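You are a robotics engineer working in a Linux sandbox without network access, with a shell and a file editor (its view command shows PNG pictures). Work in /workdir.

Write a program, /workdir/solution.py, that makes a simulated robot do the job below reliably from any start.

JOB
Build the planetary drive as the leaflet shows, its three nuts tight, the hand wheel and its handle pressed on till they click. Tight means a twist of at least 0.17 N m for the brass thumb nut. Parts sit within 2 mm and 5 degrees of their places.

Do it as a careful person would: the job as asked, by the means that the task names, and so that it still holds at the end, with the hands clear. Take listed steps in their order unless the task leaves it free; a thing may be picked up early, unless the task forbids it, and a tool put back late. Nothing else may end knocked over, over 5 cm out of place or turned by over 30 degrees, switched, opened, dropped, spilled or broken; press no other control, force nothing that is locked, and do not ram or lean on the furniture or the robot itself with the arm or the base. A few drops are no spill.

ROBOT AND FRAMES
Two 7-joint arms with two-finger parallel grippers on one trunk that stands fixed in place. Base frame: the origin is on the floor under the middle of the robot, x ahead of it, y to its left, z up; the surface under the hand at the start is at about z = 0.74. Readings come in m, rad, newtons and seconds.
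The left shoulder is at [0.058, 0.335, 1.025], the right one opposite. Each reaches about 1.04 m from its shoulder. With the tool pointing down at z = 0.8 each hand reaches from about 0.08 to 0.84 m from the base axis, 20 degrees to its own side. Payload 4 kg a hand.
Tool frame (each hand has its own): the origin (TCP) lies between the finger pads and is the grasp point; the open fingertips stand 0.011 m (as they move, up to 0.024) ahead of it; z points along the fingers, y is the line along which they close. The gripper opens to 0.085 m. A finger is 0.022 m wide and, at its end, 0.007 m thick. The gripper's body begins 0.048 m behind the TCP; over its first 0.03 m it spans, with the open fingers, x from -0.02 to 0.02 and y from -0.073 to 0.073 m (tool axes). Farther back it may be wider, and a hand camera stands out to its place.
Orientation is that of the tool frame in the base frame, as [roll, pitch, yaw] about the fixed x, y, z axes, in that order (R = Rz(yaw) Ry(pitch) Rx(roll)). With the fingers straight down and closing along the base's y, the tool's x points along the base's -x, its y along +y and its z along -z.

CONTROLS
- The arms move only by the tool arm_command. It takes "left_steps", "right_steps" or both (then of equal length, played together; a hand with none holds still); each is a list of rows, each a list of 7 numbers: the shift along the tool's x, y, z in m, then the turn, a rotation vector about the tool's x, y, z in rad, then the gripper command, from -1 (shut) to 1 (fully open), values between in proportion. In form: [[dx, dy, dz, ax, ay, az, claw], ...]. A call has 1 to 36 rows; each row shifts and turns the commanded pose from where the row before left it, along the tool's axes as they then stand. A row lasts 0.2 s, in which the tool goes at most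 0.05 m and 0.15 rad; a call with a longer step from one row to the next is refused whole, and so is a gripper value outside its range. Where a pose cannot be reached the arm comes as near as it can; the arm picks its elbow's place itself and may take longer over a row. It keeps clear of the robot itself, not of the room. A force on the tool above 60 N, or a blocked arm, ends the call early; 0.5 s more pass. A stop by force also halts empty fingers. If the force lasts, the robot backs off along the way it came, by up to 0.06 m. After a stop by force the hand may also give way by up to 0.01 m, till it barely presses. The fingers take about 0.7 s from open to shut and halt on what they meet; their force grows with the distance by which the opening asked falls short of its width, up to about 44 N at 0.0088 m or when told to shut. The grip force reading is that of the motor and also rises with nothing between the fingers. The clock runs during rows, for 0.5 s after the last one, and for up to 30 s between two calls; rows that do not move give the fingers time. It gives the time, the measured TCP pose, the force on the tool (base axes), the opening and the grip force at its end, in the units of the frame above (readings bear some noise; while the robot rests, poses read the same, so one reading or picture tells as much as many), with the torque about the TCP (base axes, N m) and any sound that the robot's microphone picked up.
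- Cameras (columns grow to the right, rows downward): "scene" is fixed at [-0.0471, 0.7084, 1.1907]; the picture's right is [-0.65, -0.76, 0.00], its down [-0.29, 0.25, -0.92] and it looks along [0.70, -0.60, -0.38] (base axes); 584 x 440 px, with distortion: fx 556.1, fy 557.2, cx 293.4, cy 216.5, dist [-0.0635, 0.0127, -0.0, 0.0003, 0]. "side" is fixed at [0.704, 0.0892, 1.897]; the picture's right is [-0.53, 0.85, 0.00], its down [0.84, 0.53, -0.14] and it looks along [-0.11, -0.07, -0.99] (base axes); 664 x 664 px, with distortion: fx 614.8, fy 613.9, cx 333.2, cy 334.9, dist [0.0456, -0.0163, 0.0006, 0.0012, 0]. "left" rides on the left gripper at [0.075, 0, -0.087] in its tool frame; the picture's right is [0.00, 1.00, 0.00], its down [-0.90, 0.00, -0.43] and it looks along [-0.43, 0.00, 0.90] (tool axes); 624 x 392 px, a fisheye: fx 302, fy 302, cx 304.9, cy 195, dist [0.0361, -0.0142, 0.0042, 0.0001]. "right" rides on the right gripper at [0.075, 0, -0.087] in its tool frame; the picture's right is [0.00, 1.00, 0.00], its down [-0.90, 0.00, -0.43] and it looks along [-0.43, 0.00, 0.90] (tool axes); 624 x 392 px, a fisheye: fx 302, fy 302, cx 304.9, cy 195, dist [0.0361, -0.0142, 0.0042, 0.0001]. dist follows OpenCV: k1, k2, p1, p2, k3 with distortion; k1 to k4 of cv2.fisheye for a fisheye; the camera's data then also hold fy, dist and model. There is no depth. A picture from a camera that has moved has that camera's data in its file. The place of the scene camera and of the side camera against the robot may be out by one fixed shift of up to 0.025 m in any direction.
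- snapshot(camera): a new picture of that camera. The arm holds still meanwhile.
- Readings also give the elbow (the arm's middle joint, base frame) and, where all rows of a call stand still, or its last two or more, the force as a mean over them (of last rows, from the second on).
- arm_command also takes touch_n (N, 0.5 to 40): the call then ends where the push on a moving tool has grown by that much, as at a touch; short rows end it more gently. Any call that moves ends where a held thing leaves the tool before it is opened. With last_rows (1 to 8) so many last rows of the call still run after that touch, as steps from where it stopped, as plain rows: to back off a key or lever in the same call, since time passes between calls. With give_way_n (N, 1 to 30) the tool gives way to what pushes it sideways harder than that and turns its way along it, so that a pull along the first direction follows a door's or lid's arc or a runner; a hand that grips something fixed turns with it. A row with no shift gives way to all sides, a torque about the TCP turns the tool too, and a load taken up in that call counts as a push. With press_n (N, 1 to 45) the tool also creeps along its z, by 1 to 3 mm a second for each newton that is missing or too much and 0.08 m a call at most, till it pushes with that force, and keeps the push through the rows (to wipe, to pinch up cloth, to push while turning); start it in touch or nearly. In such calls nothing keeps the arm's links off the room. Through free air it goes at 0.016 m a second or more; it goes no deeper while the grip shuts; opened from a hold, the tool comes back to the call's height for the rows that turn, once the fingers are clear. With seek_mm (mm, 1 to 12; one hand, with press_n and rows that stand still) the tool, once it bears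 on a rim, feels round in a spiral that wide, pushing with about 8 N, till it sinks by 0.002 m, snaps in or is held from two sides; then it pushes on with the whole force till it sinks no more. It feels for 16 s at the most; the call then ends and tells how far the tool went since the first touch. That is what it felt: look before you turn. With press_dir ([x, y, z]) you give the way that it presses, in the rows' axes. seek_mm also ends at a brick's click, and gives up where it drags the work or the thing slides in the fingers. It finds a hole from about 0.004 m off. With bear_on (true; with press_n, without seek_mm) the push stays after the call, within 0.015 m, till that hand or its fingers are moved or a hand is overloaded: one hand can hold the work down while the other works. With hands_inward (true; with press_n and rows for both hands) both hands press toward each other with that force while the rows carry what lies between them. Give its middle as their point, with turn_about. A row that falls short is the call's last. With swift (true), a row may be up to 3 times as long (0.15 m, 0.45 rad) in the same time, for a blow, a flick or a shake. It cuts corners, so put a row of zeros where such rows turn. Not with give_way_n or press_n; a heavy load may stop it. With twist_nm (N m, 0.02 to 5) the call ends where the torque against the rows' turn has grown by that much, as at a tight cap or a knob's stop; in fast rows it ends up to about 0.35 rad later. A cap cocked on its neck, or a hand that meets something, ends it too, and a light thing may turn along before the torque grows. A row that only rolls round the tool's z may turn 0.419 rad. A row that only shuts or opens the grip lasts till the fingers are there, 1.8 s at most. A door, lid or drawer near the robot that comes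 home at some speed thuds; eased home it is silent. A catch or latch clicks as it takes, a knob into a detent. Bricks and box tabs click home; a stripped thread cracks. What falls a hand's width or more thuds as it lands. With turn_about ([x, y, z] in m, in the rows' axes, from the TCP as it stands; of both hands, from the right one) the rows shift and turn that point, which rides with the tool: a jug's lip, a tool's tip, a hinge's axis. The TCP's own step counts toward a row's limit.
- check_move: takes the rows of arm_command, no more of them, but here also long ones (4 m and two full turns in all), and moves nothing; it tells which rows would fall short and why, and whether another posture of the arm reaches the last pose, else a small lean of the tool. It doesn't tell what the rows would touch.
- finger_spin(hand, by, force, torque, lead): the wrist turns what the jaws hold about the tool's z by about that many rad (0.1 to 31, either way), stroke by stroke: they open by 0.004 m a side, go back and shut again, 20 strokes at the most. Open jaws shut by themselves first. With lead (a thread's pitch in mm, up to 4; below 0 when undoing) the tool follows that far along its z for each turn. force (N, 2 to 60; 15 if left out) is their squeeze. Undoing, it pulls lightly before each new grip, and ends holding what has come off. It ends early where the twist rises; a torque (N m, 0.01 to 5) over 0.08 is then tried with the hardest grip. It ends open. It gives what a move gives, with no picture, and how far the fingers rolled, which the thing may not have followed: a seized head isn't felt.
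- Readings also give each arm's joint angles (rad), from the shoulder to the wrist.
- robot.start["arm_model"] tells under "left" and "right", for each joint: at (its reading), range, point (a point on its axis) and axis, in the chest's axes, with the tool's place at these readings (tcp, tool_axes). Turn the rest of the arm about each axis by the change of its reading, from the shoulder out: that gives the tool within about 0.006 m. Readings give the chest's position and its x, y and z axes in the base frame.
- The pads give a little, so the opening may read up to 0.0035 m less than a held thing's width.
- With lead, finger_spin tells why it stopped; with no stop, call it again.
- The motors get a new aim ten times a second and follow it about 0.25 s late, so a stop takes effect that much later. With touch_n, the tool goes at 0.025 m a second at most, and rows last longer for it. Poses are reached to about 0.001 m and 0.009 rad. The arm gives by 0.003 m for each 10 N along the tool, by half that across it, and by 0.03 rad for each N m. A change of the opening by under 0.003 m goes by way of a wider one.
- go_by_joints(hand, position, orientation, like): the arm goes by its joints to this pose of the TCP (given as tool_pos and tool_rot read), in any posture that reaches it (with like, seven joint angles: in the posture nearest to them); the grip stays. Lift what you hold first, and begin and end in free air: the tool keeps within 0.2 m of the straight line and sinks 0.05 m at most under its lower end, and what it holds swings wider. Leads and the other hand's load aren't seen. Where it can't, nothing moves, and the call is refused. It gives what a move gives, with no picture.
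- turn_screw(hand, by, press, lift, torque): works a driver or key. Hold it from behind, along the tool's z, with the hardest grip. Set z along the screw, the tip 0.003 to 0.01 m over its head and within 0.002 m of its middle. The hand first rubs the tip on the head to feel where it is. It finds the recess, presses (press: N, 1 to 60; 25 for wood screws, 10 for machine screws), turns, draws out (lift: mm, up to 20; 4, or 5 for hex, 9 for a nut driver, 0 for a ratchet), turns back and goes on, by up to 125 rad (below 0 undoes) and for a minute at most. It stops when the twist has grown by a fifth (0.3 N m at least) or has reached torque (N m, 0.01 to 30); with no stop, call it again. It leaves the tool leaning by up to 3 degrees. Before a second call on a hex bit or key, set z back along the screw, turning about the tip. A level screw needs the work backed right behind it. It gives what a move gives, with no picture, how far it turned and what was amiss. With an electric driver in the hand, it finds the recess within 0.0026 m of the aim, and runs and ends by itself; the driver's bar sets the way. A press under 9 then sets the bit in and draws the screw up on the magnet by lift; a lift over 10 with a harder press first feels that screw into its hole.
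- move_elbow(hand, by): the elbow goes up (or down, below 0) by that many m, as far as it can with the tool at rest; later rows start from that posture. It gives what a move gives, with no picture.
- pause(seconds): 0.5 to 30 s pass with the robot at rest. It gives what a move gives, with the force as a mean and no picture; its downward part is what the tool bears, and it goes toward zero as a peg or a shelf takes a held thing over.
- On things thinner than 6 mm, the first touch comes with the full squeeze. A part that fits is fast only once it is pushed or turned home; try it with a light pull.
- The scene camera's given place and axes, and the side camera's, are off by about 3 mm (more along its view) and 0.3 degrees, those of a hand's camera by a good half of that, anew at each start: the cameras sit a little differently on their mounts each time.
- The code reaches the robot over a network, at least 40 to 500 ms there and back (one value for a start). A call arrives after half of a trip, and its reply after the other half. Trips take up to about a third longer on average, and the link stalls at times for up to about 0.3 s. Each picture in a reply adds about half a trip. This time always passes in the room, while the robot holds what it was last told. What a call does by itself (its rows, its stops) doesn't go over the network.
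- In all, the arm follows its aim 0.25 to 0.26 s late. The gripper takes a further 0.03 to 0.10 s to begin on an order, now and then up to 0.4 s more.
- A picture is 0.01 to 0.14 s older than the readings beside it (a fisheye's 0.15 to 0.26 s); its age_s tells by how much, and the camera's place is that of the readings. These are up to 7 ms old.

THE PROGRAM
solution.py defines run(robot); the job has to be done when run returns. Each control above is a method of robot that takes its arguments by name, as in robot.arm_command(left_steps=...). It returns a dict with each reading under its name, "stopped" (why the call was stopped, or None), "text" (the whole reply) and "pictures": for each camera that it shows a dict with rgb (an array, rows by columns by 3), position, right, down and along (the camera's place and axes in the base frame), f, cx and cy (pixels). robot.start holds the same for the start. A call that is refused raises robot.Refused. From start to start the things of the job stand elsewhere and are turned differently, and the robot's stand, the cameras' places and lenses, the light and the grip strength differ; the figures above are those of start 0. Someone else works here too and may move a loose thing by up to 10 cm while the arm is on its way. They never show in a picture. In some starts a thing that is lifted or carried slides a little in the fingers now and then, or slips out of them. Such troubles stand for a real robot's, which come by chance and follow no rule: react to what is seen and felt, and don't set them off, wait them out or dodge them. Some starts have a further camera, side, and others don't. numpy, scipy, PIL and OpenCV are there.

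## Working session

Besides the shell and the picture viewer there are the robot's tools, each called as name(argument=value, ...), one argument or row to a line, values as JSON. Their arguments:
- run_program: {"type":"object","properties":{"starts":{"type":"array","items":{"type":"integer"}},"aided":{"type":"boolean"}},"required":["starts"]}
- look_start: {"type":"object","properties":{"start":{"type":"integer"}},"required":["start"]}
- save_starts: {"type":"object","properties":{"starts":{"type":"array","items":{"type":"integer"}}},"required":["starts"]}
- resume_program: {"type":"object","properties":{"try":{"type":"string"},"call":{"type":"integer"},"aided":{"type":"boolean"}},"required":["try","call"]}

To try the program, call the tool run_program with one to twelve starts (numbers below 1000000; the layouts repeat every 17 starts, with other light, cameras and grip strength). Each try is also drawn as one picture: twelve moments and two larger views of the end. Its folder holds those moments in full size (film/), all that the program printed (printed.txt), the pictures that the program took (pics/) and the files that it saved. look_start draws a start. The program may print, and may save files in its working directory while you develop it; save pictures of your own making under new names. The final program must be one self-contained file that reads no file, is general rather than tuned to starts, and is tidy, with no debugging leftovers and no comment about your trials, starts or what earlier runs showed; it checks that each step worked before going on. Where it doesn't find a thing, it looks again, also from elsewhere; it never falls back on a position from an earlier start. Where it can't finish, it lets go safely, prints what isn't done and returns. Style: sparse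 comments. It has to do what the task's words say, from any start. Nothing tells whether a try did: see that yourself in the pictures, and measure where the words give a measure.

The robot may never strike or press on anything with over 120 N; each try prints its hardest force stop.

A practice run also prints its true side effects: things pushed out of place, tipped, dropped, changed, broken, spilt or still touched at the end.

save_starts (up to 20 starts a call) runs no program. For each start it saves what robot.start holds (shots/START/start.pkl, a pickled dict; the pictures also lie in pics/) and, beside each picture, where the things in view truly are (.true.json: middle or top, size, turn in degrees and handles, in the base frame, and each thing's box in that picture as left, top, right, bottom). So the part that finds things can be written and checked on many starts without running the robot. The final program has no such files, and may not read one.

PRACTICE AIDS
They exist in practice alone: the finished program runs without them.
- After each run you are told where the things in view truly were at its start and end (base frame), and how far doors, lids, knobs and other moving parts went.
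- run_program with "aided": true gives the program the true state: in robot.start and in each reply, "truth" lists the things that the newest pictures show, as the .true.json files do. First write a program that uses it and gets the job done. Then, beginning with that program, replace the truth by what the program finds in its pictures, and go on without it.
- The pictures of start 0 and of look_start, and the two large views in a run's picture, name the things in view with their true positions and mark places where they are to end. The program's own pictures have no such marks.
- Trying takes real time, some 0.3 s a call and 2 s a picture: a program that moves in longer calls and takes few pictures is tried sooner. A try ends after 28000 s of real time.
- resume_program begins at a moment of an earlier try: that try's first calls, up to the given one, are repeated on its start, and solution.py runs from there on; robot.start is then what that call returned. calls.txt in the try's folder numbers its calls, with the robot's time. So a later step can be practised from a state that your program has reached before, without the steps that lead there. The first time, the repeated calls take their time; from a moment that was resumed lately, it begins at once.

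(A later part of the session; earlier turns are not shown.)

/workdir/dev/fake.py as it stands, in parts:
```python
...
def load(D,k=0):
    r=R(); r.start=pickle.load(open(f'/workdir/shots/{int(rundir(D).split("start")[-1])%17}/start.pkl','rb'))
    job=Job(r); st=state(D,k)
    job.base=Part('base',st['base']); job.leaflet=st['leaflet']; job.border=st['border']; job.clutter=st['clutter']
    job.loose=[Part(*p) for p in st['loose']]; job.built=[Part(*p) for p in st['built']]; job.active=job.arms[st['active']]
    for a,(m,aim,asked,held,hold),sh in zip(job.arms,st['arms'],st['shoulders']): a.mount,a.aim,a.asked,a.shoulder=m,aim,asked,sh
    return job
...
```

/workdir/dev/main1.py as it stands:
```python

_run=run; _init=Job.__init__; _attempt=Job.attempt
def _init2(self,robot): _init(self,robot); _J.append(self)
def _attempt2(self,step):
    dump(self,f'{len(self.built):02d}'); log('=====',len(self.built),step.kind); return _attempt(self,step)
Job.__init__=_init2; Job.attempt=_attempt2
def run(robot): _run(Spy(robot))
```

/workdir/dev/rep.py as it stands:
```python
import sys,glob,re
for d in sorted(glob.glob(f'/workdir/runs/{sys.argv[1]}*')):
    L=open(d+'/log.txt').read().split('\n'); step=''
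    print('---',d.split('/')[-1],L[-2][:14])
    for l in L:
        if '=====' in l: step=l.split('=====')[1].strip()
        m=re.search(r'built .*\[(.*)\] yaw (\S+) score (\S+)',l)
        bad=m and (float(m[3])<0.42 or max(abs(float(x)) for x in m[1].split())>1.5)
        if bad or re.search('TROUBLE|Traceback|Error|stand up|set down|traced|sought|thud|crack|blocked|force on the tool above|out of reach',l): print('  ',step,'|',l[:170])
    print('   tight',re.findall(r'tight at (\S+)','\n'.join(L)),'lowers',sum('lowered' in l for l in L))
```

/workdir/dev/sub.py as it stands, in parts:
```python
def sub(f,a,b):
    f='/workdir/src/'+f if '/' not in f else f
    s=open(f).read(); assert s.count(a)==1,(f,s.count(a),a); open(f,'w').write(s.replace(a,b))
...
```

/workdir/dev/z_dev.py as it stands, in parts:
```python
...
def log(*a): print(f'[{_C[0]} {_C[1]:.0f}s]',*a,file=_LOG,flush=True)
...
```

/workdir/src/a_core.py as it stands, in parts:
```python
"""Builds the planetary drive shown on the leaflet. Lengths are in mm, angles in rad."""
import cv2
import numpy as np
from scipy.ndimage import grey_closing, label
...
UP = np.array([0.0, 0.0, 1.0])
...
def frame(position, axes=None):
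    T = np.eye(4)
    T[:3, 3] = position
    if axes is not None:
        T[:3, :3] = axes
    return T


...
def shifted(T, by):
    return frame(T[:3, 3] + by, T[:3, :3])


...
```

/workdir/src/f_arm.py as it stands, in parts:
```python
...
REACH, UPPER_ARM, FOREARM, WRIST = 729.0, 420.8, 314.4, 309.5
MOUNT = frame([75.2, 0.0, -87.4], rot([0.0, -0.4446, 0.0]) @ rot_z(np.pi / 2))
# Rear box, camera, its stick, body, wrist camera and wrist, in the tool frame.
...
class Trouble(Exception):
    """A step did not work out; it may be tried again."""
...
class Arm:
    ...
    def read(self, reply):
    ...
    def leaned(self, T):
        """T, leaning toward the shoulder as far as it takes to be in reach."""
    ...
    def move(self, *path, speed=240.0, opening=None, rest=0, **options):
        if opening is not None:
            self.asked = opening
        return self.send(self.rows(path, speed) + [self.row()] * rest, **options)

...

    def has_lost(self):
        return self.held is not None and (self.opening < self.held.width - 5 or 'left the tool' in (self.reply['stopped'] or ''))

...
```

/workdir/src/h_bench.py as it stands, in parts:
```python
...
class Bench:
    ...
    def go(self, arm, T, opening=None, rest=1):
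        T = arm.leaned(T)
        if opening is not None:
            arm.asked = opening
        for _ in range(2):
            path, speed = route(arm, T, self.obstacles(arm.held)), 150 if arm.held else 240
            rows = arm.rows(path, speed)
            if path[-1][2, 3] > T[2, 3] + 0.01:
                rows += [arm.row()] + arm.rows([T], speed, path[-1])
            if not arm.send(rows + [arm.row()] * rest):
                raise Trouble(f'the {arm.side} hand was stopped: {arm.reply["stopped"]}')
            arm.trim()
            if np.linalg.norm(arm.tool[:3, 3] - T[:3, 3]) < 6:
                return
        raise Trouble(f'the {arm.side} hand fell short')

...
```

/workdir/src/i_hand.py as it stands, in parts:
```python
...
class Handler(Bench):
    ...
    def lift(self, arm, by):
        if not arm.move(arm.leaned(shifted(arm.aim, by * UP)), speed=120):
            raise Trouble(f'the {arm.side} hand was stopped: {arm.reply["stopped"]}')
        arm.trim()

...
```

```bash
cd /workdir; grep "(look" runs/029_start108/log.txt | head -26 | cut -c1-90; python - <<'E'
exec(open('/workdir/dev/dv.py').read())
import re
np.set_printoptions(precision=2,suppress=True,linewidth=200)
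A={'left':[],'right':[]}
for d in sorted(glob.glob('/workdir/runs/02[689]*')):
    fl=[]
    for n,side,q in re.findall(r'\(look (\d+) (\w+)\) \[(.*)\]',open(d+'/log.txt').read()):
        q=np.array(q.split(),float)
        if len(q)==7:
            A[side].append(q)
            if q[1]<0.05: fl.append((int(n),side[0],float(q[0]),float(q[1])))
    print(d[-12:],len(fl),fl[:4])
for s in A:
    Q=np.array(A[s]); Q=Q[Q[:,1]>0]; print(s,len(Q)); print(np.percentile(Q,[0,2,50,98,100],axis=0))
st=pickle.load(open('/workdir/shots/0/start.pkl','rb'))
for s in A: print({k:np.array(v).round(3).tolist() for k,v in st['arm_model'][s].items()})
E
```

```text
[0 0s]    (look 1 left) [ 2.3 -0.7  1.5  1.6  0.7  1.6  2.3]
[0 0s]    (look 2 right) [ 0.1  0.4 -0.6  1.4  0.2  1.4  2.4]
[3 5s]    (look 3 left) [ 2.6 -0.7  1.5  1.8  0.8  1.3  2.3]
[5 15s]    (look 4 left) [ 1.8 -0.7  1.4  2.1  0.7  1.3  2.1]
[7 17s]    (look 5 left) [ 2.2 -0.9  1.6  1.7  0.9  1.4  2.2]
[10 20s]    (look 6 left) [ 2.3 -0.9  1.7  1.5  1.2  1.2  2.2]
[12 23s]    (look 7 left) [ 2.9 -1.1  1.8  1.2  1.1  1.5  2.4]
[14 27s]    (look 8 left) [ 3.  -1.   2.1  1.2  0.9  1.4  1. ]
[16 30s]    (look 9 left) [ 3.1 -0.9  2.3  1.2  0.6  1.3 -0.3]
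[18 34s]    (look 10 left) [ 3.1 -0.9  2.3  1.2  0.6  1.3 -1.8]
[21 42s]    (look 11 right) [ 0.1  0.3 -0.7  1.8  0.2  1.1  2.8]
[23 43s]    (look 12 right) [ 0.1  0.6 -0.6  1.5  0.4  1.1  2.8]
[26 46s]    (look 13 right) [ 0.1  0.6 -0.5  1.4  0.5  0.9  2.7]
[29 50s]    (look 14 right) [ 0.6  1.1 -0.5  0.5  0.5  1.5  2.9]
[31 54s]    (look 15 right) [ 0.6  1.1 -0.3  0.5  0.3  1.5  1.5]
[33 58s]    (look 16 right) [ 0.7  1.1 -0.1  0.6  0.1  1.5  0. ]
[35 62s]    (look 17 right) [ 0.7  1.1  0.1  0.6 -0.1  1.5 -1.4]
[37 78s]    (look 18 right) [ 0.8  0.7  0.1  1.7 -0.   0.7 -1.2]
[47 91s]    (look 19 right) [ 0.7  1.3  0.   0.4  0.   1.4 -0.7]
[58 103s]    (look 20 right) [ 0.7  1.2  0.   0.4  0.   1.5 -0.7]
[62 112s]    (look 21 left) [ 2.5 -0.6  2.4  2.1  0.7  0.7 -1.7]
[71 123s]    (look 22 left) [ 3.  -1.1  2.2  1.3  0.9  1.2 -0.9]
[78 132s]    (look 23 left) [ 3.  -1.   2.1  1.2  0.8  1.4 -0.8]
[80 135s]    (look 24 left) [ 3.1 -1.   1.9  2.   1.1  1.  -1.5]
[87 144s]    (look 25 left) [ 3.  -1.2  1.8  1.3  1.1  1.5 -0.6]
[95 155s]    (look 26 left) [ 3.  -1.1  1.8  1.3  1.1  1.5 -0.6]
/026_start61 0 []
/026_start64 0 []
/026_start66 0 []
/026_start67 0 []
028_start102 0 []
028_start103 0 []
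028_start104 0 []
028_start105 0 []
028_start106 0 []
028_start107 0 []
029_start108 21 [(1, 'l', 2.3, -0.7), (3, 'l', 2.6, -0.7), (4, 'l', 1.8, -0.7), (5, 'l', 2.2, -0.9)]
029_start109 0 []
029_start110 0 []
029_start111 0 []
029_start112 0 []
029_start113 0 []
left 706
[[-1.2   0.1  -1.8   0.2  -0.9   0.5  -2.  ]
 [-0.6   0.2  -1.2   0.3  -0.7   0.6  -1.7 ]
 [ 0.4   0.9  -0.1   1.1   0.1   1.2   0.6 ]
 [ 1.    1.3   0.8   2.1   0.99  1.6   2.9 ]
 [ 1.3   1.4   1.3   2.2   1.5   1.7   3.1 ]]
right 604
[[-0.8   0.1  -1.6   0.2  -0.7   0.3  -2.  ]
 [-0.5   0.3  -1.3   0.3  -0.6   0.7  -1.8 ]
 [ 0.5   0.9   0.    1.    0.    1.3  -0.25]
 [ 0.9   1.3   0.7   2.    1.    1.6   2.9 ]
 [ 1.1   1.4   1.    2.5   1.4   1.7   3.1 ]]Traceback (most recent call last):
  File "<stdin>", line 16, in <module>
numpy._core._exceptions._UFuncOutputCastingError: Cannot cast ufunc 'multiply' output from dtype('float64') to dtype('bool') with casting rule 'same_kind'
```

```bash
cd /workdir; python - <<'E'
import pickle,glob,numpy as np
np.set_printoptions(precision=2,suppress=True,linewidth=200)
for f in sorted(glob.glob('shots/*/start.pkl'),key=lambda f:int(f.split('/')[1])):
    st=pickle.load(open(f,'rb')); print(f.split('/')[1],np.array(st['left_joint angles']),np.array(st['left_tool_pos']),np.array(st['right_joint angles']),np.array(st['right_tool_pos']))
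for s in ('left','right'): print(st['arm_model'][s])
E
```

```text
0 [-0.46  0.35 -1.15  1.54  0.32  1.46  2.44] [0.42 0.2  1.08] [-0.46  0.53 -1.13  1.39  0.47  1.51  2.5 ] [ 0.49 -0.24  1.07]
1 [-0.03  0.31 -0.64  1.51  0.19  1.38  2.52] [0.43 0.15 1.06] [-0.41  0.32 -1.04  1.55  0.28  1.43  2.48] [ 0.42 -0.19  1.07]
2 [-0.02  0.17 -0.45  1.46  0.07  1.52  2.71] [0.41 0.2  1.12] [-0.39  0.56 -1.05  1.48  0.49  1.38  2.46] [ 0.5  -0.22  1.02]
3 [-0.05  0.33 -0.71  1.43  0.21  1.47  2.49] [0.43 0.15 1.08] [-0.26  0.28 -0.86  1.45  0.21  1.5   2.55] [ 0.42 -0.18  1.1 ]
4 [-0.24  0.41 -0.68  1.49  0.26  1.33  2.68] [0.49 0.24 1.03] [ 0.02  0.33 -0.65  1.37  0.2   1.51  2.49] [ 0.44 -0.14  1.1 ]
5 [ 0.18  0.36 -0.5   1.35  0.17  1.48  2.48] [0.45 0.11 1.08] [-0.4   0.32 -1.04  1.53  0.28  1.45  2.49] [ 0.42 -0.19  1.08]
6 [-0.37  0.32 -0.72  1.43  0.21  1.47  2.8 ] [0.47 0.27 1.09] [ 0.36  0.38 -0.31  1.17  0.11  1.61  2.49] [ 0.45 -0.09  1.12]
7 [-0.11  0.34 -0.4   1.55  0.14  1.27  2.83] [0.48 0.25 1.02] [-0.54  0.38 -1.29  1.44  0.36  1.59  2.42] [ 0.41 -0.2   1.12]
8 [-0.09  0.31 -0.7   1.54  0.2   1.36  2.52] [0.43 0.16 1.05] [-0.48  0.55 -1.19  1.38  0.51  1.54  2.47] [ 0.49 -0.24  1.07]
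9 [-0.15  0.26 -0.68  1.55  0.16  1.39  2.59] [0.42 0.18 1.07] [-0.09  0.55 -0.74  1.35  0.36  1.38  2.5 ] [ 0.52 -0.17  1.02]
10 [-0.45  0.38 -0.85  1.51  0.29  1.38  2.72] [0.47 0.27 1.05] [ 0.03  0.59 -0.68  1.25  0.36  1.42  2.46] [ 0.53 -0.13  1.02]
11 [-0.09  0.38 -0.46  1.46  0.17  1.34  2.76] [0.49 0.23 1.04] [-0.51  0.53 -1.18  1.41  0.49  1.52  2.5 ] [ 0.49 -0.25  1.07]
12 [-0.36  0.6  -1.08  1.45  0.53  1.41  2.41] [0.5  0.21 1.02] [-0.46  0.55 -1.11  1.48  0.49  1.41  2.47] [ 0.49 -0.24  1.03]
13 [-0.43  0.35 -1.13  1.51  0.32  1.48  2.44] [0.42 0.19 1.09] [-0.17  0.31 -0.79  1.5   0.22  1.42  2.51] [ 0.43 -0.17  1.07]
14 [ 0.27  0.38 -0.43  1.24  0.16  1.55  2.46] [0.45 0.09 1.1 ] [-0.44  0.32 -1.09  1.51  0.29  1.48  2.48] [ 0.42 -0.2   1.09]
15 [ 0.15  0.27 -0.4   1.34  0.1   1.55  2.6 ] [0.43 0.15 1.12] [-0.45  0.56 -1.11  1.49  0.5   1.41  2.46] [ 0.49 -0.23  1.03]
16 [ 0.05  0.21 -0.41  1.54  0.08  1.41  2.68] [0.42 0.19 1.08] [-0.43  0.49 -1.02  1.45  0.42  1.42  2.55] [ 0.49 -0.24  1.05]
{'at': [0.05463, 0.21223, -0.40649, 1.53519, 0.08447, 1.41145, 2.67472], 'range': [[-3.05433, 3.05433], [-2.19911, 2.19911], [-3.05433, 3.05433], [0.03491, 2.53073], [-3.05433, 3.05433], [-2.04204, 2.04204], [-3.05433, 3.05433]], 'point': [[0.06, 0.33, -0.1284], [0.0603, 0.3354, 0.0], [0.1049, 0.3393, 0.2057], [0.1464, 0.3312, 0.4118], [0.3274, 0.2329, 0.3793], [0.4208, 0.1857, 0.3625], [0.4207, 0.1856, 0.1951]], 'axis': [[0.0, 0.0, -1.0], [0.0546, 0.9985, 0.0], [0.2104, -0.0115, 0.9775], [0.4361, 0.896, -0.0833], [0.8819, -0.444, -0.1586], [0.4497, 0.8932, 0.0001], [0.0001, 0.0, -1.0]], 'slides': [False, False, False, False, False, False, False], 'tcp': [0.4207, 0.1856, 0.053], 'tool_axes': [[-1.0, -0.0004, -0.0001], [-0.0004, 1.0, 0.0], [0.0001, 0.0, -1.0]]}
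{'at': [-0.42551, 0.49463, -1.01578, 1.45264, 0.4201, 1.42471, 2.54556], 'range': [[-3.05433, 3.05433], [-2.19911, 2.19911], [-3.05433, 3.05433], [0.03491, 2.53073], [-3.05433, 3.05433], [-2.04204, 2.04204], [-3.05433, 3.05433]], 'point': [[0.06, -0.33, -0.1284], [0.0578, -0.3349, 0.0], [0.1461, -0.3819, 0.1852], [0.2341, -0.4181, 0.3729], [0.4019, -0.2973, 0.3453], [0.4885, -0.2383, 0.3299], [0.4885, -0.2381, 0.1625]], 'axis': [[0.0, 0.0, 1.0], [0.4128, 0.9108, 0.0], [-0.4324, 0.196, -0.8801], [-0.4637, 0.7888, 0.4035], [-0.8188, -0.5555, 0.1448], [-0.5614, 0.8276, -0.0001], [-0.0007, -0.0004, 1.0]], 'slides': [False, False, False, False, False, False, False], 'tcp': [0.4886, -0.2381, 0.0204], 'tool_axes': [[-1.0, -0.0001, -0.0007], [-0.0001, 1.0, 0.0004], [0.0007, 0.0004, -1.0]]}
```

save_starts(
  starts=[108,125,142,200,201,202,203,204,205,206,207,208,209,210,211,212,213,214,215,216],
)

```text
shots/108: start.pkl, pics/000_scene.true.json, pics/000_right.true.json, pics/000_left.true.json, pics/000_side.true.json
shots/125: start.pkl, pics/000_scene.true.json, pics/000_right.true.json, pics/000_left.true.json, pics/000_side.true.json
shots/142: start.pkl, pics/000_scene.true.json, pics/000_right.true.json, pics/000_left.true.json, pics/000_side.true.json
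shots/200: start.pkl, pics/000_scene.true.json, pics/000_right.true.json, pics/000_left.true.json, pics/000_side.true.json
shots/201: start.pkl, pics/000_scene.true.json, pics/000_right.true.json, pics/000_left.true.json, pics/000_side.true.json
shots/202: start.pkl, pics/000_scene.true.json, pics/000_right.true.json, pics/000_left.true.json, pics/000_side.true.json
shots/203: start.pkl, pics/000_scene.true.json, pics/000_right.true.json, pics/000_left.true.json, pics/000_side.true.json
shots/204: start.pkl, pics/000_scene.true.json, pics/000_right.true.json, pics/000_left.true.json, pics/000_side.true.json
shots/205: start.pkl, pics/000_scene.true.json, pics/000_right.true.json, pics/000_left.true.json, pics/000_side.true.json
shots/206: start.pkl, pics/000_scene.true.json, pics/000_right.true.json, pics/000_left.true.json, pics/000_side.true.json
shots/207: start.pkl, pics/000_scene.true.json, pics/000_right.true.json, pics/000_left.true.json, pics/000_side.true.json
shots/208: start.pkl, pics/000_scene.true.json, pics/000_right.true.json, pics/000_left.true.json, pics/000_side.true.json
shots/209: start.pkl, pics/000_scene.true.json, pics/000_right.true.json, pics/000_left.true.json, pics/000_side.true.json
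shots/210: start.pkl, pics/000_scene.true.json, pics/000_right.true.json, pics/000_left.true.json, pics/000_side.true.json
shots/211: start.pkl, pics/000_scene.true.json, pics/000_right.true.json, pics/000_left.true.json, pics/000_side.true.json
shots/212: start.pkl, pics/000_scene.true.json, pics/000_right.true.json, pics/000_left.true.json, pics/000_side.true.json
shots/213: start.pkl, pics/000_scene.true.json, pics/000_right.true.json, pics/000_left.true.json, pics/000_side.true.json
shots/214: start.pkl, pics/000_scene.true.json, pics/000_right.true.json, pics/000_left.true.json, pics/000_side.true.json
shots/215: start.pkl, pics/000_scene.true.json, pics/000_right.true.json, pics/000_left.true.json, pics/000_side.true.json
shots/216: start.pkl, pics/000_scene.true.json, pics/000_right.true.json, pics/000_left.true.json, pics/000_side.true.json
```

```bash
cd /workdir; python - <<'E'
import pickle,glob,numpy as np
np.set_printoptions(precision=2,suppress=True,linewidth=200)
for f in sorted(glob.glob('shots/*/start.pkl'),key=lambda f:int(f.split('/')[1]))[17:]:
    st=pickle.load(open(f,'rb')); n=int(f.split('/')[1]); print(n,n%17,np.array(st['left_joint angles']),np.array(st['left_tool_pos']),np.array(st['right_joint angles']),np.array(st['right_tool_pos']),st['chest position'])
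E
grep -h "(look [12] " runs/02[15689]*/log.txt | awk '{$1="";$2="";print}' | grep '\[' | awk '{print $3,$4,$5,$6,$7}' | sort | uniq -c | sort -rn | awk '{printf "%s | ",$0}' | cut -c1-1500
```

```text
108 6 [ 2.31 -0.72  1.52  1.64  0.72  1.55  2.31] [0.46 0.29 1.04] [ 0.1   0.39 -0.62  1.4   0.23  1.42  2.42] [ 0.45 -0.11  1.06] [0.0001, -0.0001, 1.0248]
125 6 [-0.45  0.35 -1.16  1.43  0.32  1.57  2.45] [0.42 0.19 1.11] [-0.18  0.53 -0.82  1.37  0.38  1.41  2.51] [ 0.51 -0.19  1.03] [0.0001, -0.0, 1.0248]
142 6 [-0.17  0.29 -0.42  1.55  0.12  1.32  2.88] [0.47 0.27 1.04] [-0.1   0.31 -0.75  1.39  0.21  1.52  2.51] [ 0.43 -0.16  1.1 ] [0.0, -0.0001, 1.0247]
200 13 [-0.09  0.27 -0.67  1.44  0.16  1.5   2.57] [0.43 0.17 1.1 ] [-0.19  0.33 -0.85  1.46  0.24  1.47  2.48] [ 0.43 -0.17  1.09] [0.0, -0.0, 1.0247]
201 14 [ 0.24  0.36 -0.43  1.35  0.15  1.46  2.48] [0.45 0.1  1.08] [-0.51  0.53 -1.18  1.41  0.48  1.52  2.5 ] [ 0.48 -0.25  1.07] [0.0001, 0.0, 1.0249]
202 15 [-0.03  0.34 -0.37  1.39  0.12  1.43  2.81] [0.49 0.23 1.07] [-0.64  0.57 -1.3   1.52  0.55  1.47  2.46] [ 0.47 -0.27  1.05] [-0.0001, 0.0002, 1.0247]
203 16 [-0.62  0.46 -1.47  1.48  0.45  1.6   2.32] [0.41 0.21 1.11] [-0.46  0.54 -1.1   1.49  0.48  1.4   2.48] [ 0.49 -0.24  1.03] [-0.0, -0.0001, 1.0248]
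204 0 [-0.13  0.2  -0.6   1.48  0.11  1.5   2.67] [0.41 0.2  1.11] [ 0.01  0.28 -0.59  1.36  0.15  1.55  2.56] [ 0.43 -0.16  1.11] [0.0001, -0.0001, 1.0247]
205 1 [-0.15  0.44 -0.62  1.46  0.26  1.33  2.65] [0.5  0.21 1.02] [-0.45  0.57 -1.17  1.41  0.52  1.5   2.44] [ 0.49 -0.23  1.05] [-0.0001, -0.0001, 1.0248]
206 2 [-0.1   0.33 -0.41  1.42  0.13  1.42  2.83] [0.48 0.25 1.07] [-0.35  0.52 -0.99  1.38  0.43  1.47  2.52] [ 0.5  -0.22  1.06] [0.0001, 0.0002, 1.0249]
207 3 [-0.47  0.65 -1.25  1.48  0.61  1.45  2.35] [0.49 0.23 1.02] [-0.44  0.5  -0.99  1.52  0.42  1.35  2.55] [ 0.49 -0.24  1.02] [0.0001, 0.0, 1.0248]
208 4 [-0.16  0.34 -0.83  1.48  0.25  1.43  2.46] [0.43 0.16 1.07] [ 0.12  0.33 -0.56  1.25  0.17  1.61  2.5 ] [ 0.44 -0.13  1.13] [-0.0001, -0.0002, 1.0248]
209 5 [-0.09  0.32 -0.71  1.54  0.21  1.36  2.51] [0.43 0.16 1.05] [-0.75  0.56 -1.39  1.55  0.55  1.49  2.49] [ 0.46 -0.29  1.05] [-0.0001, 0.0001, 1.0248]
210 6 [-0.38  0.41 -0.82  1.5   0.3   1.36  2.68] [0.48 0.25 1.04] [-0.09  0.55 -0.74  1.36  0.36  1.37  2.5 ] [ 0.52 -0.17  1.02] [-0.0001, 0.0, 1.0248]
211 7 [-0.08  0.23 -0.59  1.5   0.13  1.45  2.62] [0.42 0.18 1.09] [-0.27  0.5  -0.89  1.36  0.38  1.46  2.54] [ 0.5  -0.21  1.06] [0.0, -0.0, 1.0249]
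212 8 [ 0.02  0.32 -0.64  1.33  0.19  1.55  2.5 ] [0.44 0.14 1.11] [-0.12  0.32 -0.76  1.49  0.22  1.42  2.5 ] [ 0.43 -0.16  1.07] [-0.0001, -0.0001, 1.0248]
213 9 [-0.16  0.16 -0.58  1.52  0.09  1.48  2.72] [0.41 0.21 1.1 ] [ 0.07  0.38 -0.63  1.42  0.22  1.41  2.44] [ 0.44 -0.12  1.06] [-0.0, 0.0002, 1.0248]
214 10 [-0.33  0.39 -0.76  1.47  0.27  1.4   2.71] [0.48 0.25 1.05] [-0.07  0.53 -0.71  1.31  0.34  1.42  2.52] [ 0.52 -0.16  1.03] [0.0, 0.0, 1.0249]
215 11 [-0.18  0.39 -0.58  1.51  0.22  1.31  2.72] [0.49 0.24 1.02] [-0.48  0.55 -1.2   1.38  0.5   1.55  2.48] [ 0.49 -0.24  1.07] [-0.0002, -0.0003, 1.0248]
216 12 [-0.03  0.32 -0.65  1.51  0.19  1.37  2.51] [0.43 0.15 1.06] [-0.33  0.32 -0.99  1.46  0.27  1.51  2.48] [ 0.42 -0.18  1.1 ] [-0.0001, -0.0, 1.0248]
      2 right) [-0.5 0.5 -1.2 1.4 |       2 right) [-0.2 0.5 -0.8 1.4 |       2 right) [-0.1 0.3 -0.7 1.4 |       2 right) [ 0. 0.3 -0.6 |       2 left) [ 0.1 0.3 -0.5 |       2 left) [ 0.1 0.3 -0.4 |       1 right) [-0.7 0.6 -1.5 1.4 |       1 right) [-0.7 0.6 -1.4 1.6 |       1 right) [-0.6 0.4 -1.3 1.5 |       1 right) [-0.5 0.5 -1.1 1.5 |       1 right) [-0.5 0.3 -1.2 1.4 |       1 right) [-0.4 0.5 -1.1 1.4 |       1 right) [-0.3 0.5 -0.8 1.4 |       1 right) [-0.3 0.3 -1. 1.5 |       1 right) [-0.3 0.3 -0.9 1.5 |       1 right) [-0.3 0.3 -0.9 1.4 |       1 right) [-0.2 0.5 -0.8 1.3 |       1 right) [-0.2 0.3 -0.8 1.4 |       1 right) [-0.1 0.3 -0.8 1.5 |       1 right) [ 0.1 0.4 -0.6 |       1 right) [ 0.1 0.3 -0.6 |       1 right) [ 0.1 0.3 -0.5 |       1 right) [ 0. 0.3 -0.7 |       1 left) [-0.5 0.4 -0.9 1.5 |       1 left) [-0.4 0.7 -1.3 1.4 |       1 left) [-0.3 0.5 -1. 1.4 |       1 left) [-0.3 0.5 -0.8 1.4 |       1 left) [-0.3 0.4 -1.1 1.5 |       1 left) [-0.3 0.4 -0.7 1.4 |       1 left) [-0.2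 0.5 -0.8 1.4 |       1 left) [-0.2 0.4 -1. 1.4 |       1 left) [-0.2 0.4 -0.9 1.5 |       1 left) [-0.2 0.3 -0.8 1.5 |       1 left) [-0.2 0.2 -0.7 1.5 |       1 left) [-0.1 0.5 -0.7 1.3 |       1 left) [-0.1 0.2 -0.7 1.4 |       1 left) [-0. 0.4 -0.7 1.5 |       1 left) [-0. 0.3 -0.6 1.4 |       1 left) [-0. 0.2 -0.5 1.5 |       1 left) [ 2.3 -0.7 1.5 |       1 left) [ 0.2 0.3 -0.5 |       1 left) [ 0.1 0.1 -0.2 |       1 left) [ 0. 0.2 -0.5 |       1 left) [ 0. 0.2 -0.4
```

```bash
cd /workdir; cat > solution.py <<'E'
import numpy as np
def run(robot):
    r=robot.start
    print(r['left_joint angles'])
    like=[0.0,0.4,-0.6,1.45,0.2,1.4,2.5]
    for p in (r['left_tool_pos'],[0.42,0.2,1.1],[0.36,0.335,1.1],[0.3,0.48,1.05]):
        try:
            o=robot.go_by_joints(hand='left',position=list(p),orientation=[-3.14159,0,-3.14159],like=like)
            print(p,o['time'],o['left_joint angles'],o['left_tool_pos'],o['stopped'],[l for l in o['text'].split('\n') if not l.startswith(('time:','left_','right_','chest '))]); break
        except robot.Refused as e: print(p,'refused',e)
    o=robot.arm_command(left_steps=[[0.01,0,0,0,0,0,1]]*3); print(o['left_joint angles'],o['left_tool_pos'])
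    mirror=[2.3,-0.7,1.5,1.6,0.7,1.55,2.3]
    for hand,s in (('left',1),('right',-1)):
      for lk in (mirror,like,[0,0.4,-0.6,1.45,-2.9,-1.4,-0.6],like,[-2.6,-0.4,-2.6,1.45,0.2,1.4,2.5],like):
        try:
            o=robot.go_by_joints(hand=hand,position=[0.42,0.25*s,1.1],orientation=[-3.14159,0,-3.14159],like=lk)
            print(hand,o['time'],np.round(o[hand+'_joint angles'],1),o['stopped'])
        except robot.Refused as e: print(hand,lk,'refused',str(e)[:150])
E
```

```text
(no output)
```

run_program(
  starts=[108],
  aided=true,
)

```text
start 108: the program ran to its end; ended at 96 s after 14 calls; force stops 0; side effects: none; picture: runs/031_start108/film.png
truly, at the start (base frame, m): ball bearing middle [0.429, -0.006, 0.744], turned -155.0 degrees; ball bearing middle [0.944, -0.108, 0.744], turned 54.0 degrees; pulley carrier middle [0.432, 0.336, 0.758], turned 92.0 degrees; sun carrier middle [0.707, -0.299, 0.761], turned 160.0 degrees; ring gear middle [0.384, 0.134, 0.752], turned -74.0 degrees; planet gear middle [0.663, -0.035, 0.749], turned -77.0 degrees; planet gear middle [0.585, -0.231, 0.749], turned 159.0 degrees; planet gear middle [0.615, -0.338, 0.749], turned -117.0 degrees; ring gear middle [0.659, 0.286, 0.752], turned 82.0 degrees; planet gear middle [0.55, -0.105, 0.749], turned 135.0 degrees; planet gear middle [0.713, -0.145, 0.749], turned 104.0 degrees; planet gear middle [0.712, -0.2, 0.749], turned -89.0 degrees; sun gear middle [0.742, -0.057, 0.765], turned -51.0 degrees; bearing bridge middle [0.773, 0.505, 0.746], turned -50.0 degrees; brass thumb nut middle [0.38, -0.084, 0.747], turned 89.0 degrees; brass thumb nut middle [0.785, 0.009, 0.747], turned 134.0 degrees
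truly, at the end (base frame, m): ball bearing middle [0.429, -0.006, 0.744], turned -155.0 degrees; ball bearing middle [0.944, -0.108, 0.744], turned 54.0 degrees; pulley carrier middle [0.432, 0.336, 0.758], turned 92.0 degrees; sun carrier middle [0.707, -0.299, 0.761], turned 160.0 degrees; ring gear middle [0.384, 0.134, 0.752], turned -74.0 degrees; planet gear middle [0.663, -0.035, 0.749], turned -77.0 degrees; planet gear middle [0.585, -0.231, 0.749], turned 159.0 degrees; planet gear middle [0.615, -0.338, 0.749], turned -117.0 degrees; ring gear middle [0.659, 0.286, 0.752], turned 82.0 degrees; planet gear middle [0.55, -0.105, 0.749], turned 135.0 degrees; planet gear middle [0.713, -0.145, 0.749], turned 104.0 degrees; planet gear middle [0.712, -0.2, 0.749], turned -89.0 degrees; sun gear middle [0.742, -0.057, 0.765], turned -51.0 degrees; bearing bridge middle [0.773, 0.505, 0.746], turned -50.0 degrees; brass thumb nut middle [0.38, -0.084, 0.747], turned 89.0 degrees; brass thumb nut middle [0.785, 0.009, 0.747], turned 134.0 degrees
[2.314, -0.716, 1.52, 1.639, 0.716, 1.552, 2.314]
[0.4617, 0.2873, 1.0355] 7.5 [-0.328, 0.302, -0.581, 1.59, 0.173, 1.304, 2.868] [0.462, 0.2869, 1.0353] None []
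[-0.361, 0.225, -0.592, 1.681, 0.134, 1.279, 2.887] [0.4312, 0.2861, 1.036]
left 16.4 [ 2.3 -0.6  1.4  1.6  0.6  1.7  2.3] None
left 23.8 [-0.3  0.2 -0.6  1.5  0.1  1.5  2.8] None
left 39.0 [-0.2  0.2 -0.6  1.5 -3.1 -1.5 -0.3] None
left 53.8 [-0.3  0.2 -0.7  1.5  0.1  1.5  2.8] None
left 60.5 [-2.6 -0.2 -2.6  1.5 -0.1  1.5  3.1] None
left 67.2 [-0.3  0.2 -0.6  1.5  0.1  1.5  2.8] None
right 73.7 [ 2.3 -0.6  1.4  1.6  0.6  1.7  2.3] None
right 81.1 [-0.3  0.2 -0.6  1.5  0.1  1.5  2.8] None
right [0, 0.4, -0.6, 1.45, -2.9, -1.4, -0.6] refused it found no way there; nothing moved
right 82.1 [-0.3  0.2 -0.6  1.5  0.1  1.5  2.8] None
right 88.8 [-2.6 -0.2 -2.7  1.5 -0.1  1.5  3.1] None
right 95.5 [-0.3  0.2 -0.6  1.5  0.1  1.5  2.8] None
```

```bash
cd /workdir; python - <<'E'
import sys; sys.path.insert(0,'dev')
from sub import *
sub('f_arm.py',"""MOUNT = frame(""","""POSTURE = [0.0, 0.4, -0.6, 1.45, 0.2, 1.4, 2.5]
MOUNT = frame(""")
sub('f_arm.py',"""    def has_lost(self):
""","""    def untangle(self):
        \"\"\"The planning takes shoulder and wrist to be bent the usual way; this brings back an arm that is not.\"\"\"
        angles = self.reply[self.side + '_joint angles']
        if self.held or abs(angles[0]) < 1.8 and abs(angles[4]) < 2.2:
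            return
        self.move(self.leaned(shifted(self.aim, max(1000 - self.aim[2, 3], 0) * UP)))
        for x, y in ((0.45, 0.28), (0.42, 0.2), (0.36, 0.34)):
            with suppress(self.robot.Refused):
                self.read(self.robot.go_by_joints(hand=self.side, position=[x, y * self.sign, 1.08],
                                                  orientation=[np.pi, 0.0, np.pi], like=POSTURE))
                self.aim = self.tool
                return

    def was_stopped(self):
        return Trouble(f'the {self.side} hand was stopped: {self.reply["stopped"] or "out of reach"}')

    def has_lost(self):
""")
sub('a_core.py',"import cv2\n","from contextlib import suppress\n\nimport cv2\n")
sub('h_bench.py',"""                raise Trouble(f'the {arm.side} hand was stopped: {arm.reply["stopped"]}')
""","""                raise arm.was_stopped()
""")
sub('i_hand.py',"""            raise Trouble(f'the {arm.side} hand was stopped: {arm.reply["stopped"]}')
""","""            raise arm.was_stopped()
""")
sub('h_bench.py',"""        T = arm.leaned(T)
        if opening is not None:
""","""        arm.untangle()
        T = arm.leaned(T)
        if opening is not None:
""")
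E
python dev/build.py dev/main1.py
```

```text
(no output)
```

run_program(
  starts=[108,114,115,116,117,118],
)

```text
start 108: the program ran to its end; ended at 1639 s after 916 calls; force stops 0; side effects: none; picture: runs/032_start108/film.png
truly, at the start (base frame, m): ball bearing middle [0.429, -0.006, 0.744], turned -155.0 degrees; ball bearing middle [0.944, -0.108, 0.744], turned 54.0 degrees; pulley carrier middle [0.432, 0.336, 0.758], turned 92.0 degrees; sun carrier middle [0.707, -0.299, 0.761], turned 160.0 degrees; ring gear middle [0.384, 0.134, 0.752], turned -74.0 degrees; planet gear middle [0.663, -0.035, 0.749], turned -77.0 degrees; planet gear middle [0.585, -0.231, 0.749], turned 159.0 degrees; planet gear middle [0.615, -0.338, 0.749], turned -117.0 degrees; ring gear middle [0.659, 0.286, 0.752], turned 82.0 degrees; planet gear middle [0.55, -0.105, 0.749], turned 135.0 degrees; planet gear middle [0.713, -0.145, 0.749], turned 104.0 degrees; planet gear middle [0.712, -0.2, 0.749], turned -89.0 degrees; sun gear middle [0.742, -0.057, 0.765], turned -51.0 degrees; bearing bridge middle [0.773, 0.505, 0.746], turned -50.0 degrees; brass thumb nut middle [0.38, -0.084, 0.747], turned 89.0 degrees; brass thumb nut middle [0.785, 0.009, 0.747], turned 134.0 degrees
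truly, at the end (base frame, m): ball bearing middle [0.615, 0.14, 0.753], turned -137.0 degrees; ball bearing middle [0.615, 0.14, 0.827], turned 36.0 degrees; pulley carrier middle [0.619, 0.134, 0.769], turned 30.0 degrees; sun carrier middle [0.608, 0.14, 0.791], turned -90.0 degrees; ring gear middle [0.623, 0.14, 0.783], turned -90.0 degrees; planet gear middle [0.586, 0.14, 0.779], turned -133.0 degrees; planet gear middle [0.63, 0.114, 0.779], turned 105.0 degrees; planet gear middle [0.63, 0.114, 0.804], turned -109.0 degrees; ring gear middle [0.611, 0.147, 0.808], turned 30.0 degrees; planet gear middle [0.63, 0.166, 0.779], turned 137.0 degrees; planet gear middle [0.63, 0.167, 0.804], turned 103.0 degrees; planet gear middle [0.585, 0.14, 0.804], turned 74.0 degrees; sun gear middle [0.616, 0.141, 0.82], turned -54.0 degrees; bearing bridge middle [0.63, 0.14, 0.827], turned -90.0 degrees; brass thumb nut middle [0.584, 0.194, 0.835], turned -105.0 degrees; brass thumb nut middle [0.584, 0.087, 0.835], turned 119.0 degrees
planet: the right hand was stopped: stopped in row 8 (right hand): the held thing left the tool; the commanded pose is now the measured one
planet: the planet does not mesh
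sun: the right hand was stopped: stopped in row 9 (right hand): the held thing left the tool; the commanded pose is now the measured one
bridge: the left hand was stopped: stopped in row 1 (left hand): the held thing left the tool; the commanded pose is now the measured one
nut: the left hand was stopped: stopped in row 3 (left hand): the held thing left the tool; the commanded pose is now the measured one
nut: the left hand was stopped: stopped in row 9 (left hand): the held thing left the tool; the commanded pose is now the measured one
handle: the handle is not where it was
The drive is built.

start 114: the program ran to its end; ended at 1099 s after 594 calls; force stops 0; side effects: none; picture: runs/032_start114/film.png
truly, at the start (base frame, m): ball bearing middle [0.794, -0.361, 0.744], turned -141.0 degrees; ball bearing middle [0.615, -0.208, 0.744], turned 67.0 degrees; pulley carrier middle [0.387, 0.431, 0.758], turned 154.0 degrees; sun carrier middle [0.623, -0.074, 0.761], turned 93.0 degrees; ring gear middle [0.535, 0.225, 0.752], turned 86.0 degrees; planet gear middle [0.781, -0.113, 0.749], turned 128.0 degrees; planet gear middle [0.391, -0.117, 0.749], turned 3.0 degrees; planet gear middle [0.463, 0.02, 0.749], turned -157.0 degrees; ring gear middle [0.724, 0.232, 0.752], turned 55.0 degrees; planet gear middle [0.756, 0.062, 0.749], turned -24.0 degrees; planet gear middle [0.463, 0.105, 0.749], turned -93.0 degrees; planet gear middle [0.77, -0.26, 0.749], turned -176.0 degrees; sun gear middle [0.538, -0.131, 0.765], turned -142.0 degrees; bearing bridge middle [0.617, 0.431, 0.746], turned -2.0 degrees; brass thumb nut middle [0.559, -0.22, 0.747], turned -19.0 degrees; brass thumb nut middle [0.529, -0.023, 0.747], turned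 -122.0 degrees
truly, at the end (base frame, m): ball bearing middle [0.616, 0.04, 0.827], turned -145.0 degrees; ball bearing middle [0.615, 0.04, 0.753], turned 68.0 degrees; pulley carrier middle [0.619, 0.047, 0.769], turned 149.0 degrees; sun carrier middle [0.619, 0.047, 0.791], turned 150.0 degrees; ring gear middle [0.611, 0.047, 0.808], turned 30.0 degrees; planet gear middle [0.585, 0.04, 0.804], turned -167.0 degrees; planet gear middle [0.63, 0.014, 0.779], turned -45.0 degrees; planet gear middle [0.631, 0.066, 0.779], turned 166.0 degrees; ring gear middle [0.611, 0.047, 0.783], turned 30.0 degrees; planet gear middle [0.63, 0.015, 0.804], turned -49.0 degrees; planet gear middle [0.585, 0.041, 0.779], turned -132.0 degrees; planet gear middle [0.63, 0.066, 0.804], turned -165.0 degrees; sun gear middle [0.615, 0.04, 0.82], turned -116.0 degrees; bearing bridge middle [0.608, 0.054, 0.827], turned 30.0 degrees; brass thumb nut middle [0.677, 0.04, 0.835], turned -37.0 degrees; brass thumb nut middle [0.584, 0.094, 0.835], turned -138.0 degrees
ring: the left hand was stopped: stopped in row 2 (left hand): the held thing left the tool; the commanded pose is now the measured one
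nut: the nut is not where it was
The drive is built.

start 115: the program ran to its end; ended at 921 s after 530 calls; force stops 0; side effects: none; picture: runs/032_start115/film.png
truly, at the start (base frame, m): ball bearing middle [0.495, -0.151, 0.744], turned -14.0 degrees; ball bearing middle [0.628, -0.134, 0.744], turned -114.0 degrees; pulley carrier middle [0.541, 0.385, 0.758], turned 97.0 degrees; sun carrier middle [0.731, -0.205, 0.761], turned 117.0 degrees; ring gear middle [0.549, 0.245, 0.752], turned -34.0 degrees; planet gear middle [0.496, -0.024, 0.749], turned -80.0 degrees; planet gear middle [0.71, -0.105, 0.749], turned -99.0 degrees; planet gear middle [0.719, -0.461, 0.749], turned -7.0 degrees; ring gear middle [0.723, 0.192, 0.752], turned -96.0 degrees; planet gear middle [0.679, 0.081, 0.749], turned -55.0 degrees; planet gear middle [0.611, -0.246, 0.749], turned -85.0 degrees; planet gear middle [0.578, -0.454, 0.749], turned -16.0 degrees; sun gear middle [0.72, -0.292, 0.765], turned -6.0 degrees; bearing bridge middle [0.852, 0.398, 0.746], turned 75.0 degrees; brass thumb nut middle [0.591, -0.181, 0.747], turned 84.0 degrees; brass thumb nut middle [0.722, -0.042, 0.747], turned -33.0 degrees
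truly, at the end (base frame, m): ball bearing middle [0.615, -0.01, 0.827], turned -16.0 degrees; ball bearing middle [0.615, -0.01, 0.753], turned -114.0 degrees; pulley carrier middle [0.619, -0.016, 0.769], turned 30.0 degrees; sun carrier middle [0.619, -0.004, 0.791], turned 150.0 degrees; ring gear middle [0.624, -0.01, 0.808], turned -90.0 degrees; planet gear middle [0.63, 0.016, 0.779], turned -103.0 degrees; planet gear middle [0.63, -0.036, 0.779], turned -44.0 degrees; planet gear middle [0.631, -0.036, 0.804], turned 74.0 degrees; ring gear middle [0.623, -0.01, 0.783], turned -90.0 degrees; planet gear middle [0.585, -0.01, 0.779], turned -72.0 degrees; planet gear middle [0.63, 0.016, 0.804], turned -104.0 degrees; planet gear middle [0.585, -0.01, 0.804], turned -46.0 degrees; sun gear middle [0.615, -0.01, 0.82], turned 3.0 degrees; bearing bridge middle [0.607, 0.003, 0.827], turned 30.0 degrees; brass thumb nut middle [0.677, -0.01, 0.835], turned 63.0 degrees; brass thumb nut middle [0.584, 0.044, 0.835], turned -50.0 degrees
The drive is built.

start 116: the program ran to its end; ended at 1237 s after 645 calls; force stops 0; side effects: none; picture: runs/032_start116/film.png
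truly, at the start (base frame, m): ball bearing middle [0.458, -0.113, 0.744], turned -45.0 degrees; ball bearing middle [0.671, -0.114, 0.744], turned -48.0 degrees; pulley carrier middle [0.543, 0.412, 0.758], turned 90.0 degrees; sun carrier middle [0.49, 0.059, 0.761], turned -21.0 degrees; ring gear middle [0.56, 0.199, 0.752], turned -8.0 degrees; planet gear middle [0.758, -0.251, 0.749], turned 132.0 degrees; planet gear middle [0.399, -0.156, 0.749], turned -157.0 degrees; planet gear middle [0.601, -0.366, 0.749], turned -132.0 degrees; ring gear middle [0.759, 0.199, 0.752], turned 19.0 degrees; planet gear middle [0.743, -0.184, 0.749], turned -17.0 degrees; planet gear middle [0.805, -0.005, 0.749], turned 65.0 degrees; planet gear middle [0.957, -0.285, 0.749], turned -134.0 degrees; sun gear middle [0.659, -0.445, 0.765], turned 10.0 degrees; bearing bridge middle [0.808, 0.375, 0.746], turned 0.0 degrees; brass thumb nut middle [0.847, -0.231, 0.747], turned -166.0 degrees; brass thumb nut middle [0.742, 0.065, 0.747], turned 12.0 degrees
truly, at the end (base frame, m): ball bearing middle [0.665, -0.01, 0.753], turned -45.0 degrees; ball bearing middle [0.666, -0.01, 0.827], turned -52.0 degrees; pulley carrier middle [0.669, -0.017, 0.769], turned 30.0 degrees; sun carrier middle [0.669, -0.016, 0.791], turned 29.0 degrees; ring gear middle [0.66, -0.002, 0.808], turned 30.0 degrees; planet gear middle [0.68, 0.016, 0.804], turned 107.0 degrees; planet gear middle [0.68, 0.016, 0.779], turned 168.0 degrees; planet gear middle [0.635, -0.01, 0.779], turned -132.0 degrees; ring gear middle [0.66, -0.003, 0.783], turned 30.0 degrees; planet gear middle [0.68, -0.036, 0.779], turned 76.0 degrees; planet gear middle [0.635, -0.01, 0.804], turned 17.0 degrees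; planet gear middle [0.68, -0.036, 0.804], turned -165.0 degrees; sun gear middle [0.665, -0.01, 0.82], turned 30.0 degrees; bearing bridge middle [0.658, 0.004, 0.827], turned 30.0 degrees; brass thumb nut middle [0.634, -0.063, 0.835], turned 176.0 degrees; brass thumb nut middle [0.634, 0.044, 0.835], turned -8.0 degrees
The drive is built.

start 117: the program ran to its end; ended at 1127 s after 584 calls; force stops 0; side effects: none; picture: runs/032_start117/film.png
truly, at the start (base frame, m): ball bearing middle [0.359, -0.061, 0.744], turned -145.0 degrees; ball bearing middle [0.692, -0.405, 0.744], turned 11.0 degrees; pulley carrier middle [0.567, 0.334, 0.758], turned 125.0 degrees; sun carrier middle [0.664, -0.111, 0.761], turned -170.0 degrees; ring gear middle [0.578, 0.175, 0.752], turned -90.0 degrees; planet gear middle [0.453, 0.147, 0.749], turned -164.0 degrees; planet gear middle [0.529, -0.28, 0.749], turned 70.0 degrees; planet gear middle [0.429, -0.049, 0.749], turned 176.0 degrees; ring gear middle [0.73, 0.192, 0.752], turned -80.0 degrees; planet gear middle [0.97, -0.207, 0.749], turned -113.0 degrees; planet gear middle [0.523, -0.148, 0.749], turned -105.0 degrees; planet gear middle [0.754, -0.048, 0.749], turned -69.0 degrees; sun gear middle [0.705, -0.227, 0.765], turned -77.0 degrees; bearing bridge middle [0.755, 0.374, 0.746], turned -61.0 degrees; brass thumb nut middle [0.74, 0.046, 0.747], turned -36.0 degrees; brass thumb nut middle [0.751, -0.373, 0.747], turned 144.0 degrees
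truly, at the end (base frame, m): ball bearing middle [0.615, -0.009, 0.753], turned -172.0 degrees; ball bearing middle [0.615, -0.01, 0.827], turned 8.0 degrees; pulley carrier middle [0.619, -0.003, 0.769], turned 149.0 degrees; sun carrier middle [0.619, -0.003, 0.791], turned 150.0 degrees; ring gear middle [0.623, -0.009, 0.808], turned -90.0 degrees; planet gear middle [0.629, -0.035, 0.779], turned -166.0 degrees; planet gear middle [0.63, 0.017, 0.804], turned 73.0 degrees; planet gear middle [0.63, 0.016, 0.779], turned 166.0 degrees; ring gear middle [0.623, -0.01, 0.783], turned -90.0 degrees; planet gear middle [0.63, -0.035, 0.804], turned -138.0 degrees; planet gear middle [0.585, -0.009, 0.779], turned -13.0 degrees; planet gear middle [0.585, -0.01, 0.804], turned -168.0 degrees; sun gear middle [0.615, -0.009, 0.82], turned -55.0 degrees; bearing bridge middle [0.63, -0.01, 0.827], turned -90.0 degrees; brass thumb nut middle [0.584, 0.044, 0.835], turned -52.0 degrees; brass thumb nut middle [0.677, -0.01, 0.835], turned 127.0 degrees
bearing: the bearing is not where it was
The drive is built.

start 118: the program ran to its end; ended at 1059 s after 576 calls; force stops 0; side effects: none; picture: runs/032_start118/film.png
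truly, at the start (base frame, m): ball bearing middle [0.507, -0.092, 0.744], turned -141.0 degrees; ball bearing middle [0.723, -0.243, 0.744], turned -65.0 degrees; pulley carrier middle [0.559, 0.502, 0.758], turned 113.0 degrees; sun carrier middle [0.682, -0.064, 0.761], turned 10.0 degrees; ring gear middle [0.492, 0.292, 0.752], turned -34.0 degrees; planet gear middle [0.499, 0.109, 0.749], turned 72.0 degrees; planet gear middle [0.779, -0.036, 0.749], turned -55.0 degrees; planet gear middle [0.605, -0.026, 0.749], turned 96.0 degrees; ring gear middle [0.702, 0.267, 0.752], turned 124.0 degrees; planet gear middle [0.415, -0.196, 0.749], turned 139.0 degrees; planet gear middle [0.569, -0.098, 0.749], turned -38.0 degrees; planet gear middle [0.398, -0.114, 0.749], turned -136.0 degrees; sun gear middle [0.819, -0.261, 0.765], turned 63.0 degrees; bearing bridge middle [0.869, 0.415, 0.746], turned -93.0 degrees; brass thumb nut middle [0.732, 0.145, 0.747], turned -112.0 degrees; brass thumb nut middle [0.587, -0.32, 0.747], turned -122.0 degrees
truly, at the end (base frame, m): ball bearing middle [0.615, 0.09, 0.753], turned -140.0 degrees; ball bearing middle [0.615, 0.09, 0.827], turned -64.0 degrees; pulley carrier middle [0.619, 0.084, 0.769], turned 31.0 degrees; sun carrier middle [0.619, 0.084, 0.791], turned 30.0 degrees; ring gear middle [0.611, 0.097, 0.808], turned 30.0 degrees; planet gear middle [0.585, 0.09, 0.804], turned 48.0 degrees; planet gear middle [0.63, 0.064, 0.804], turned -13.0 degrees; planet gear middle [0.63, 0.116, 0.804], turned 137.0 degrees; ring gear middle [0.61, 0.083, 0.783], turned 150.0 degrees; planet gear middle [0.585, 0.09, 0.779], turned 105.0 degrees; planet gear middle [0.63, 0.065, 0.779], turned -76.0 degrees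; planet gear middle [0.629, 0.116, 0.779], turned -165.0 degrees; sun gear middle [0.615, 0.091, 0.82], turned 57.0 degrees; bearing bridge middle [0.631, 0.09, 0.827], turned -90.0 degrees; brass thumb nut middle [0.677, 0.09, 0.835], turned -128.0 degrees; brass thumb nut middle [0.584, 0.037, 0.835], turned -122.0 degrees
The drive is built.
```

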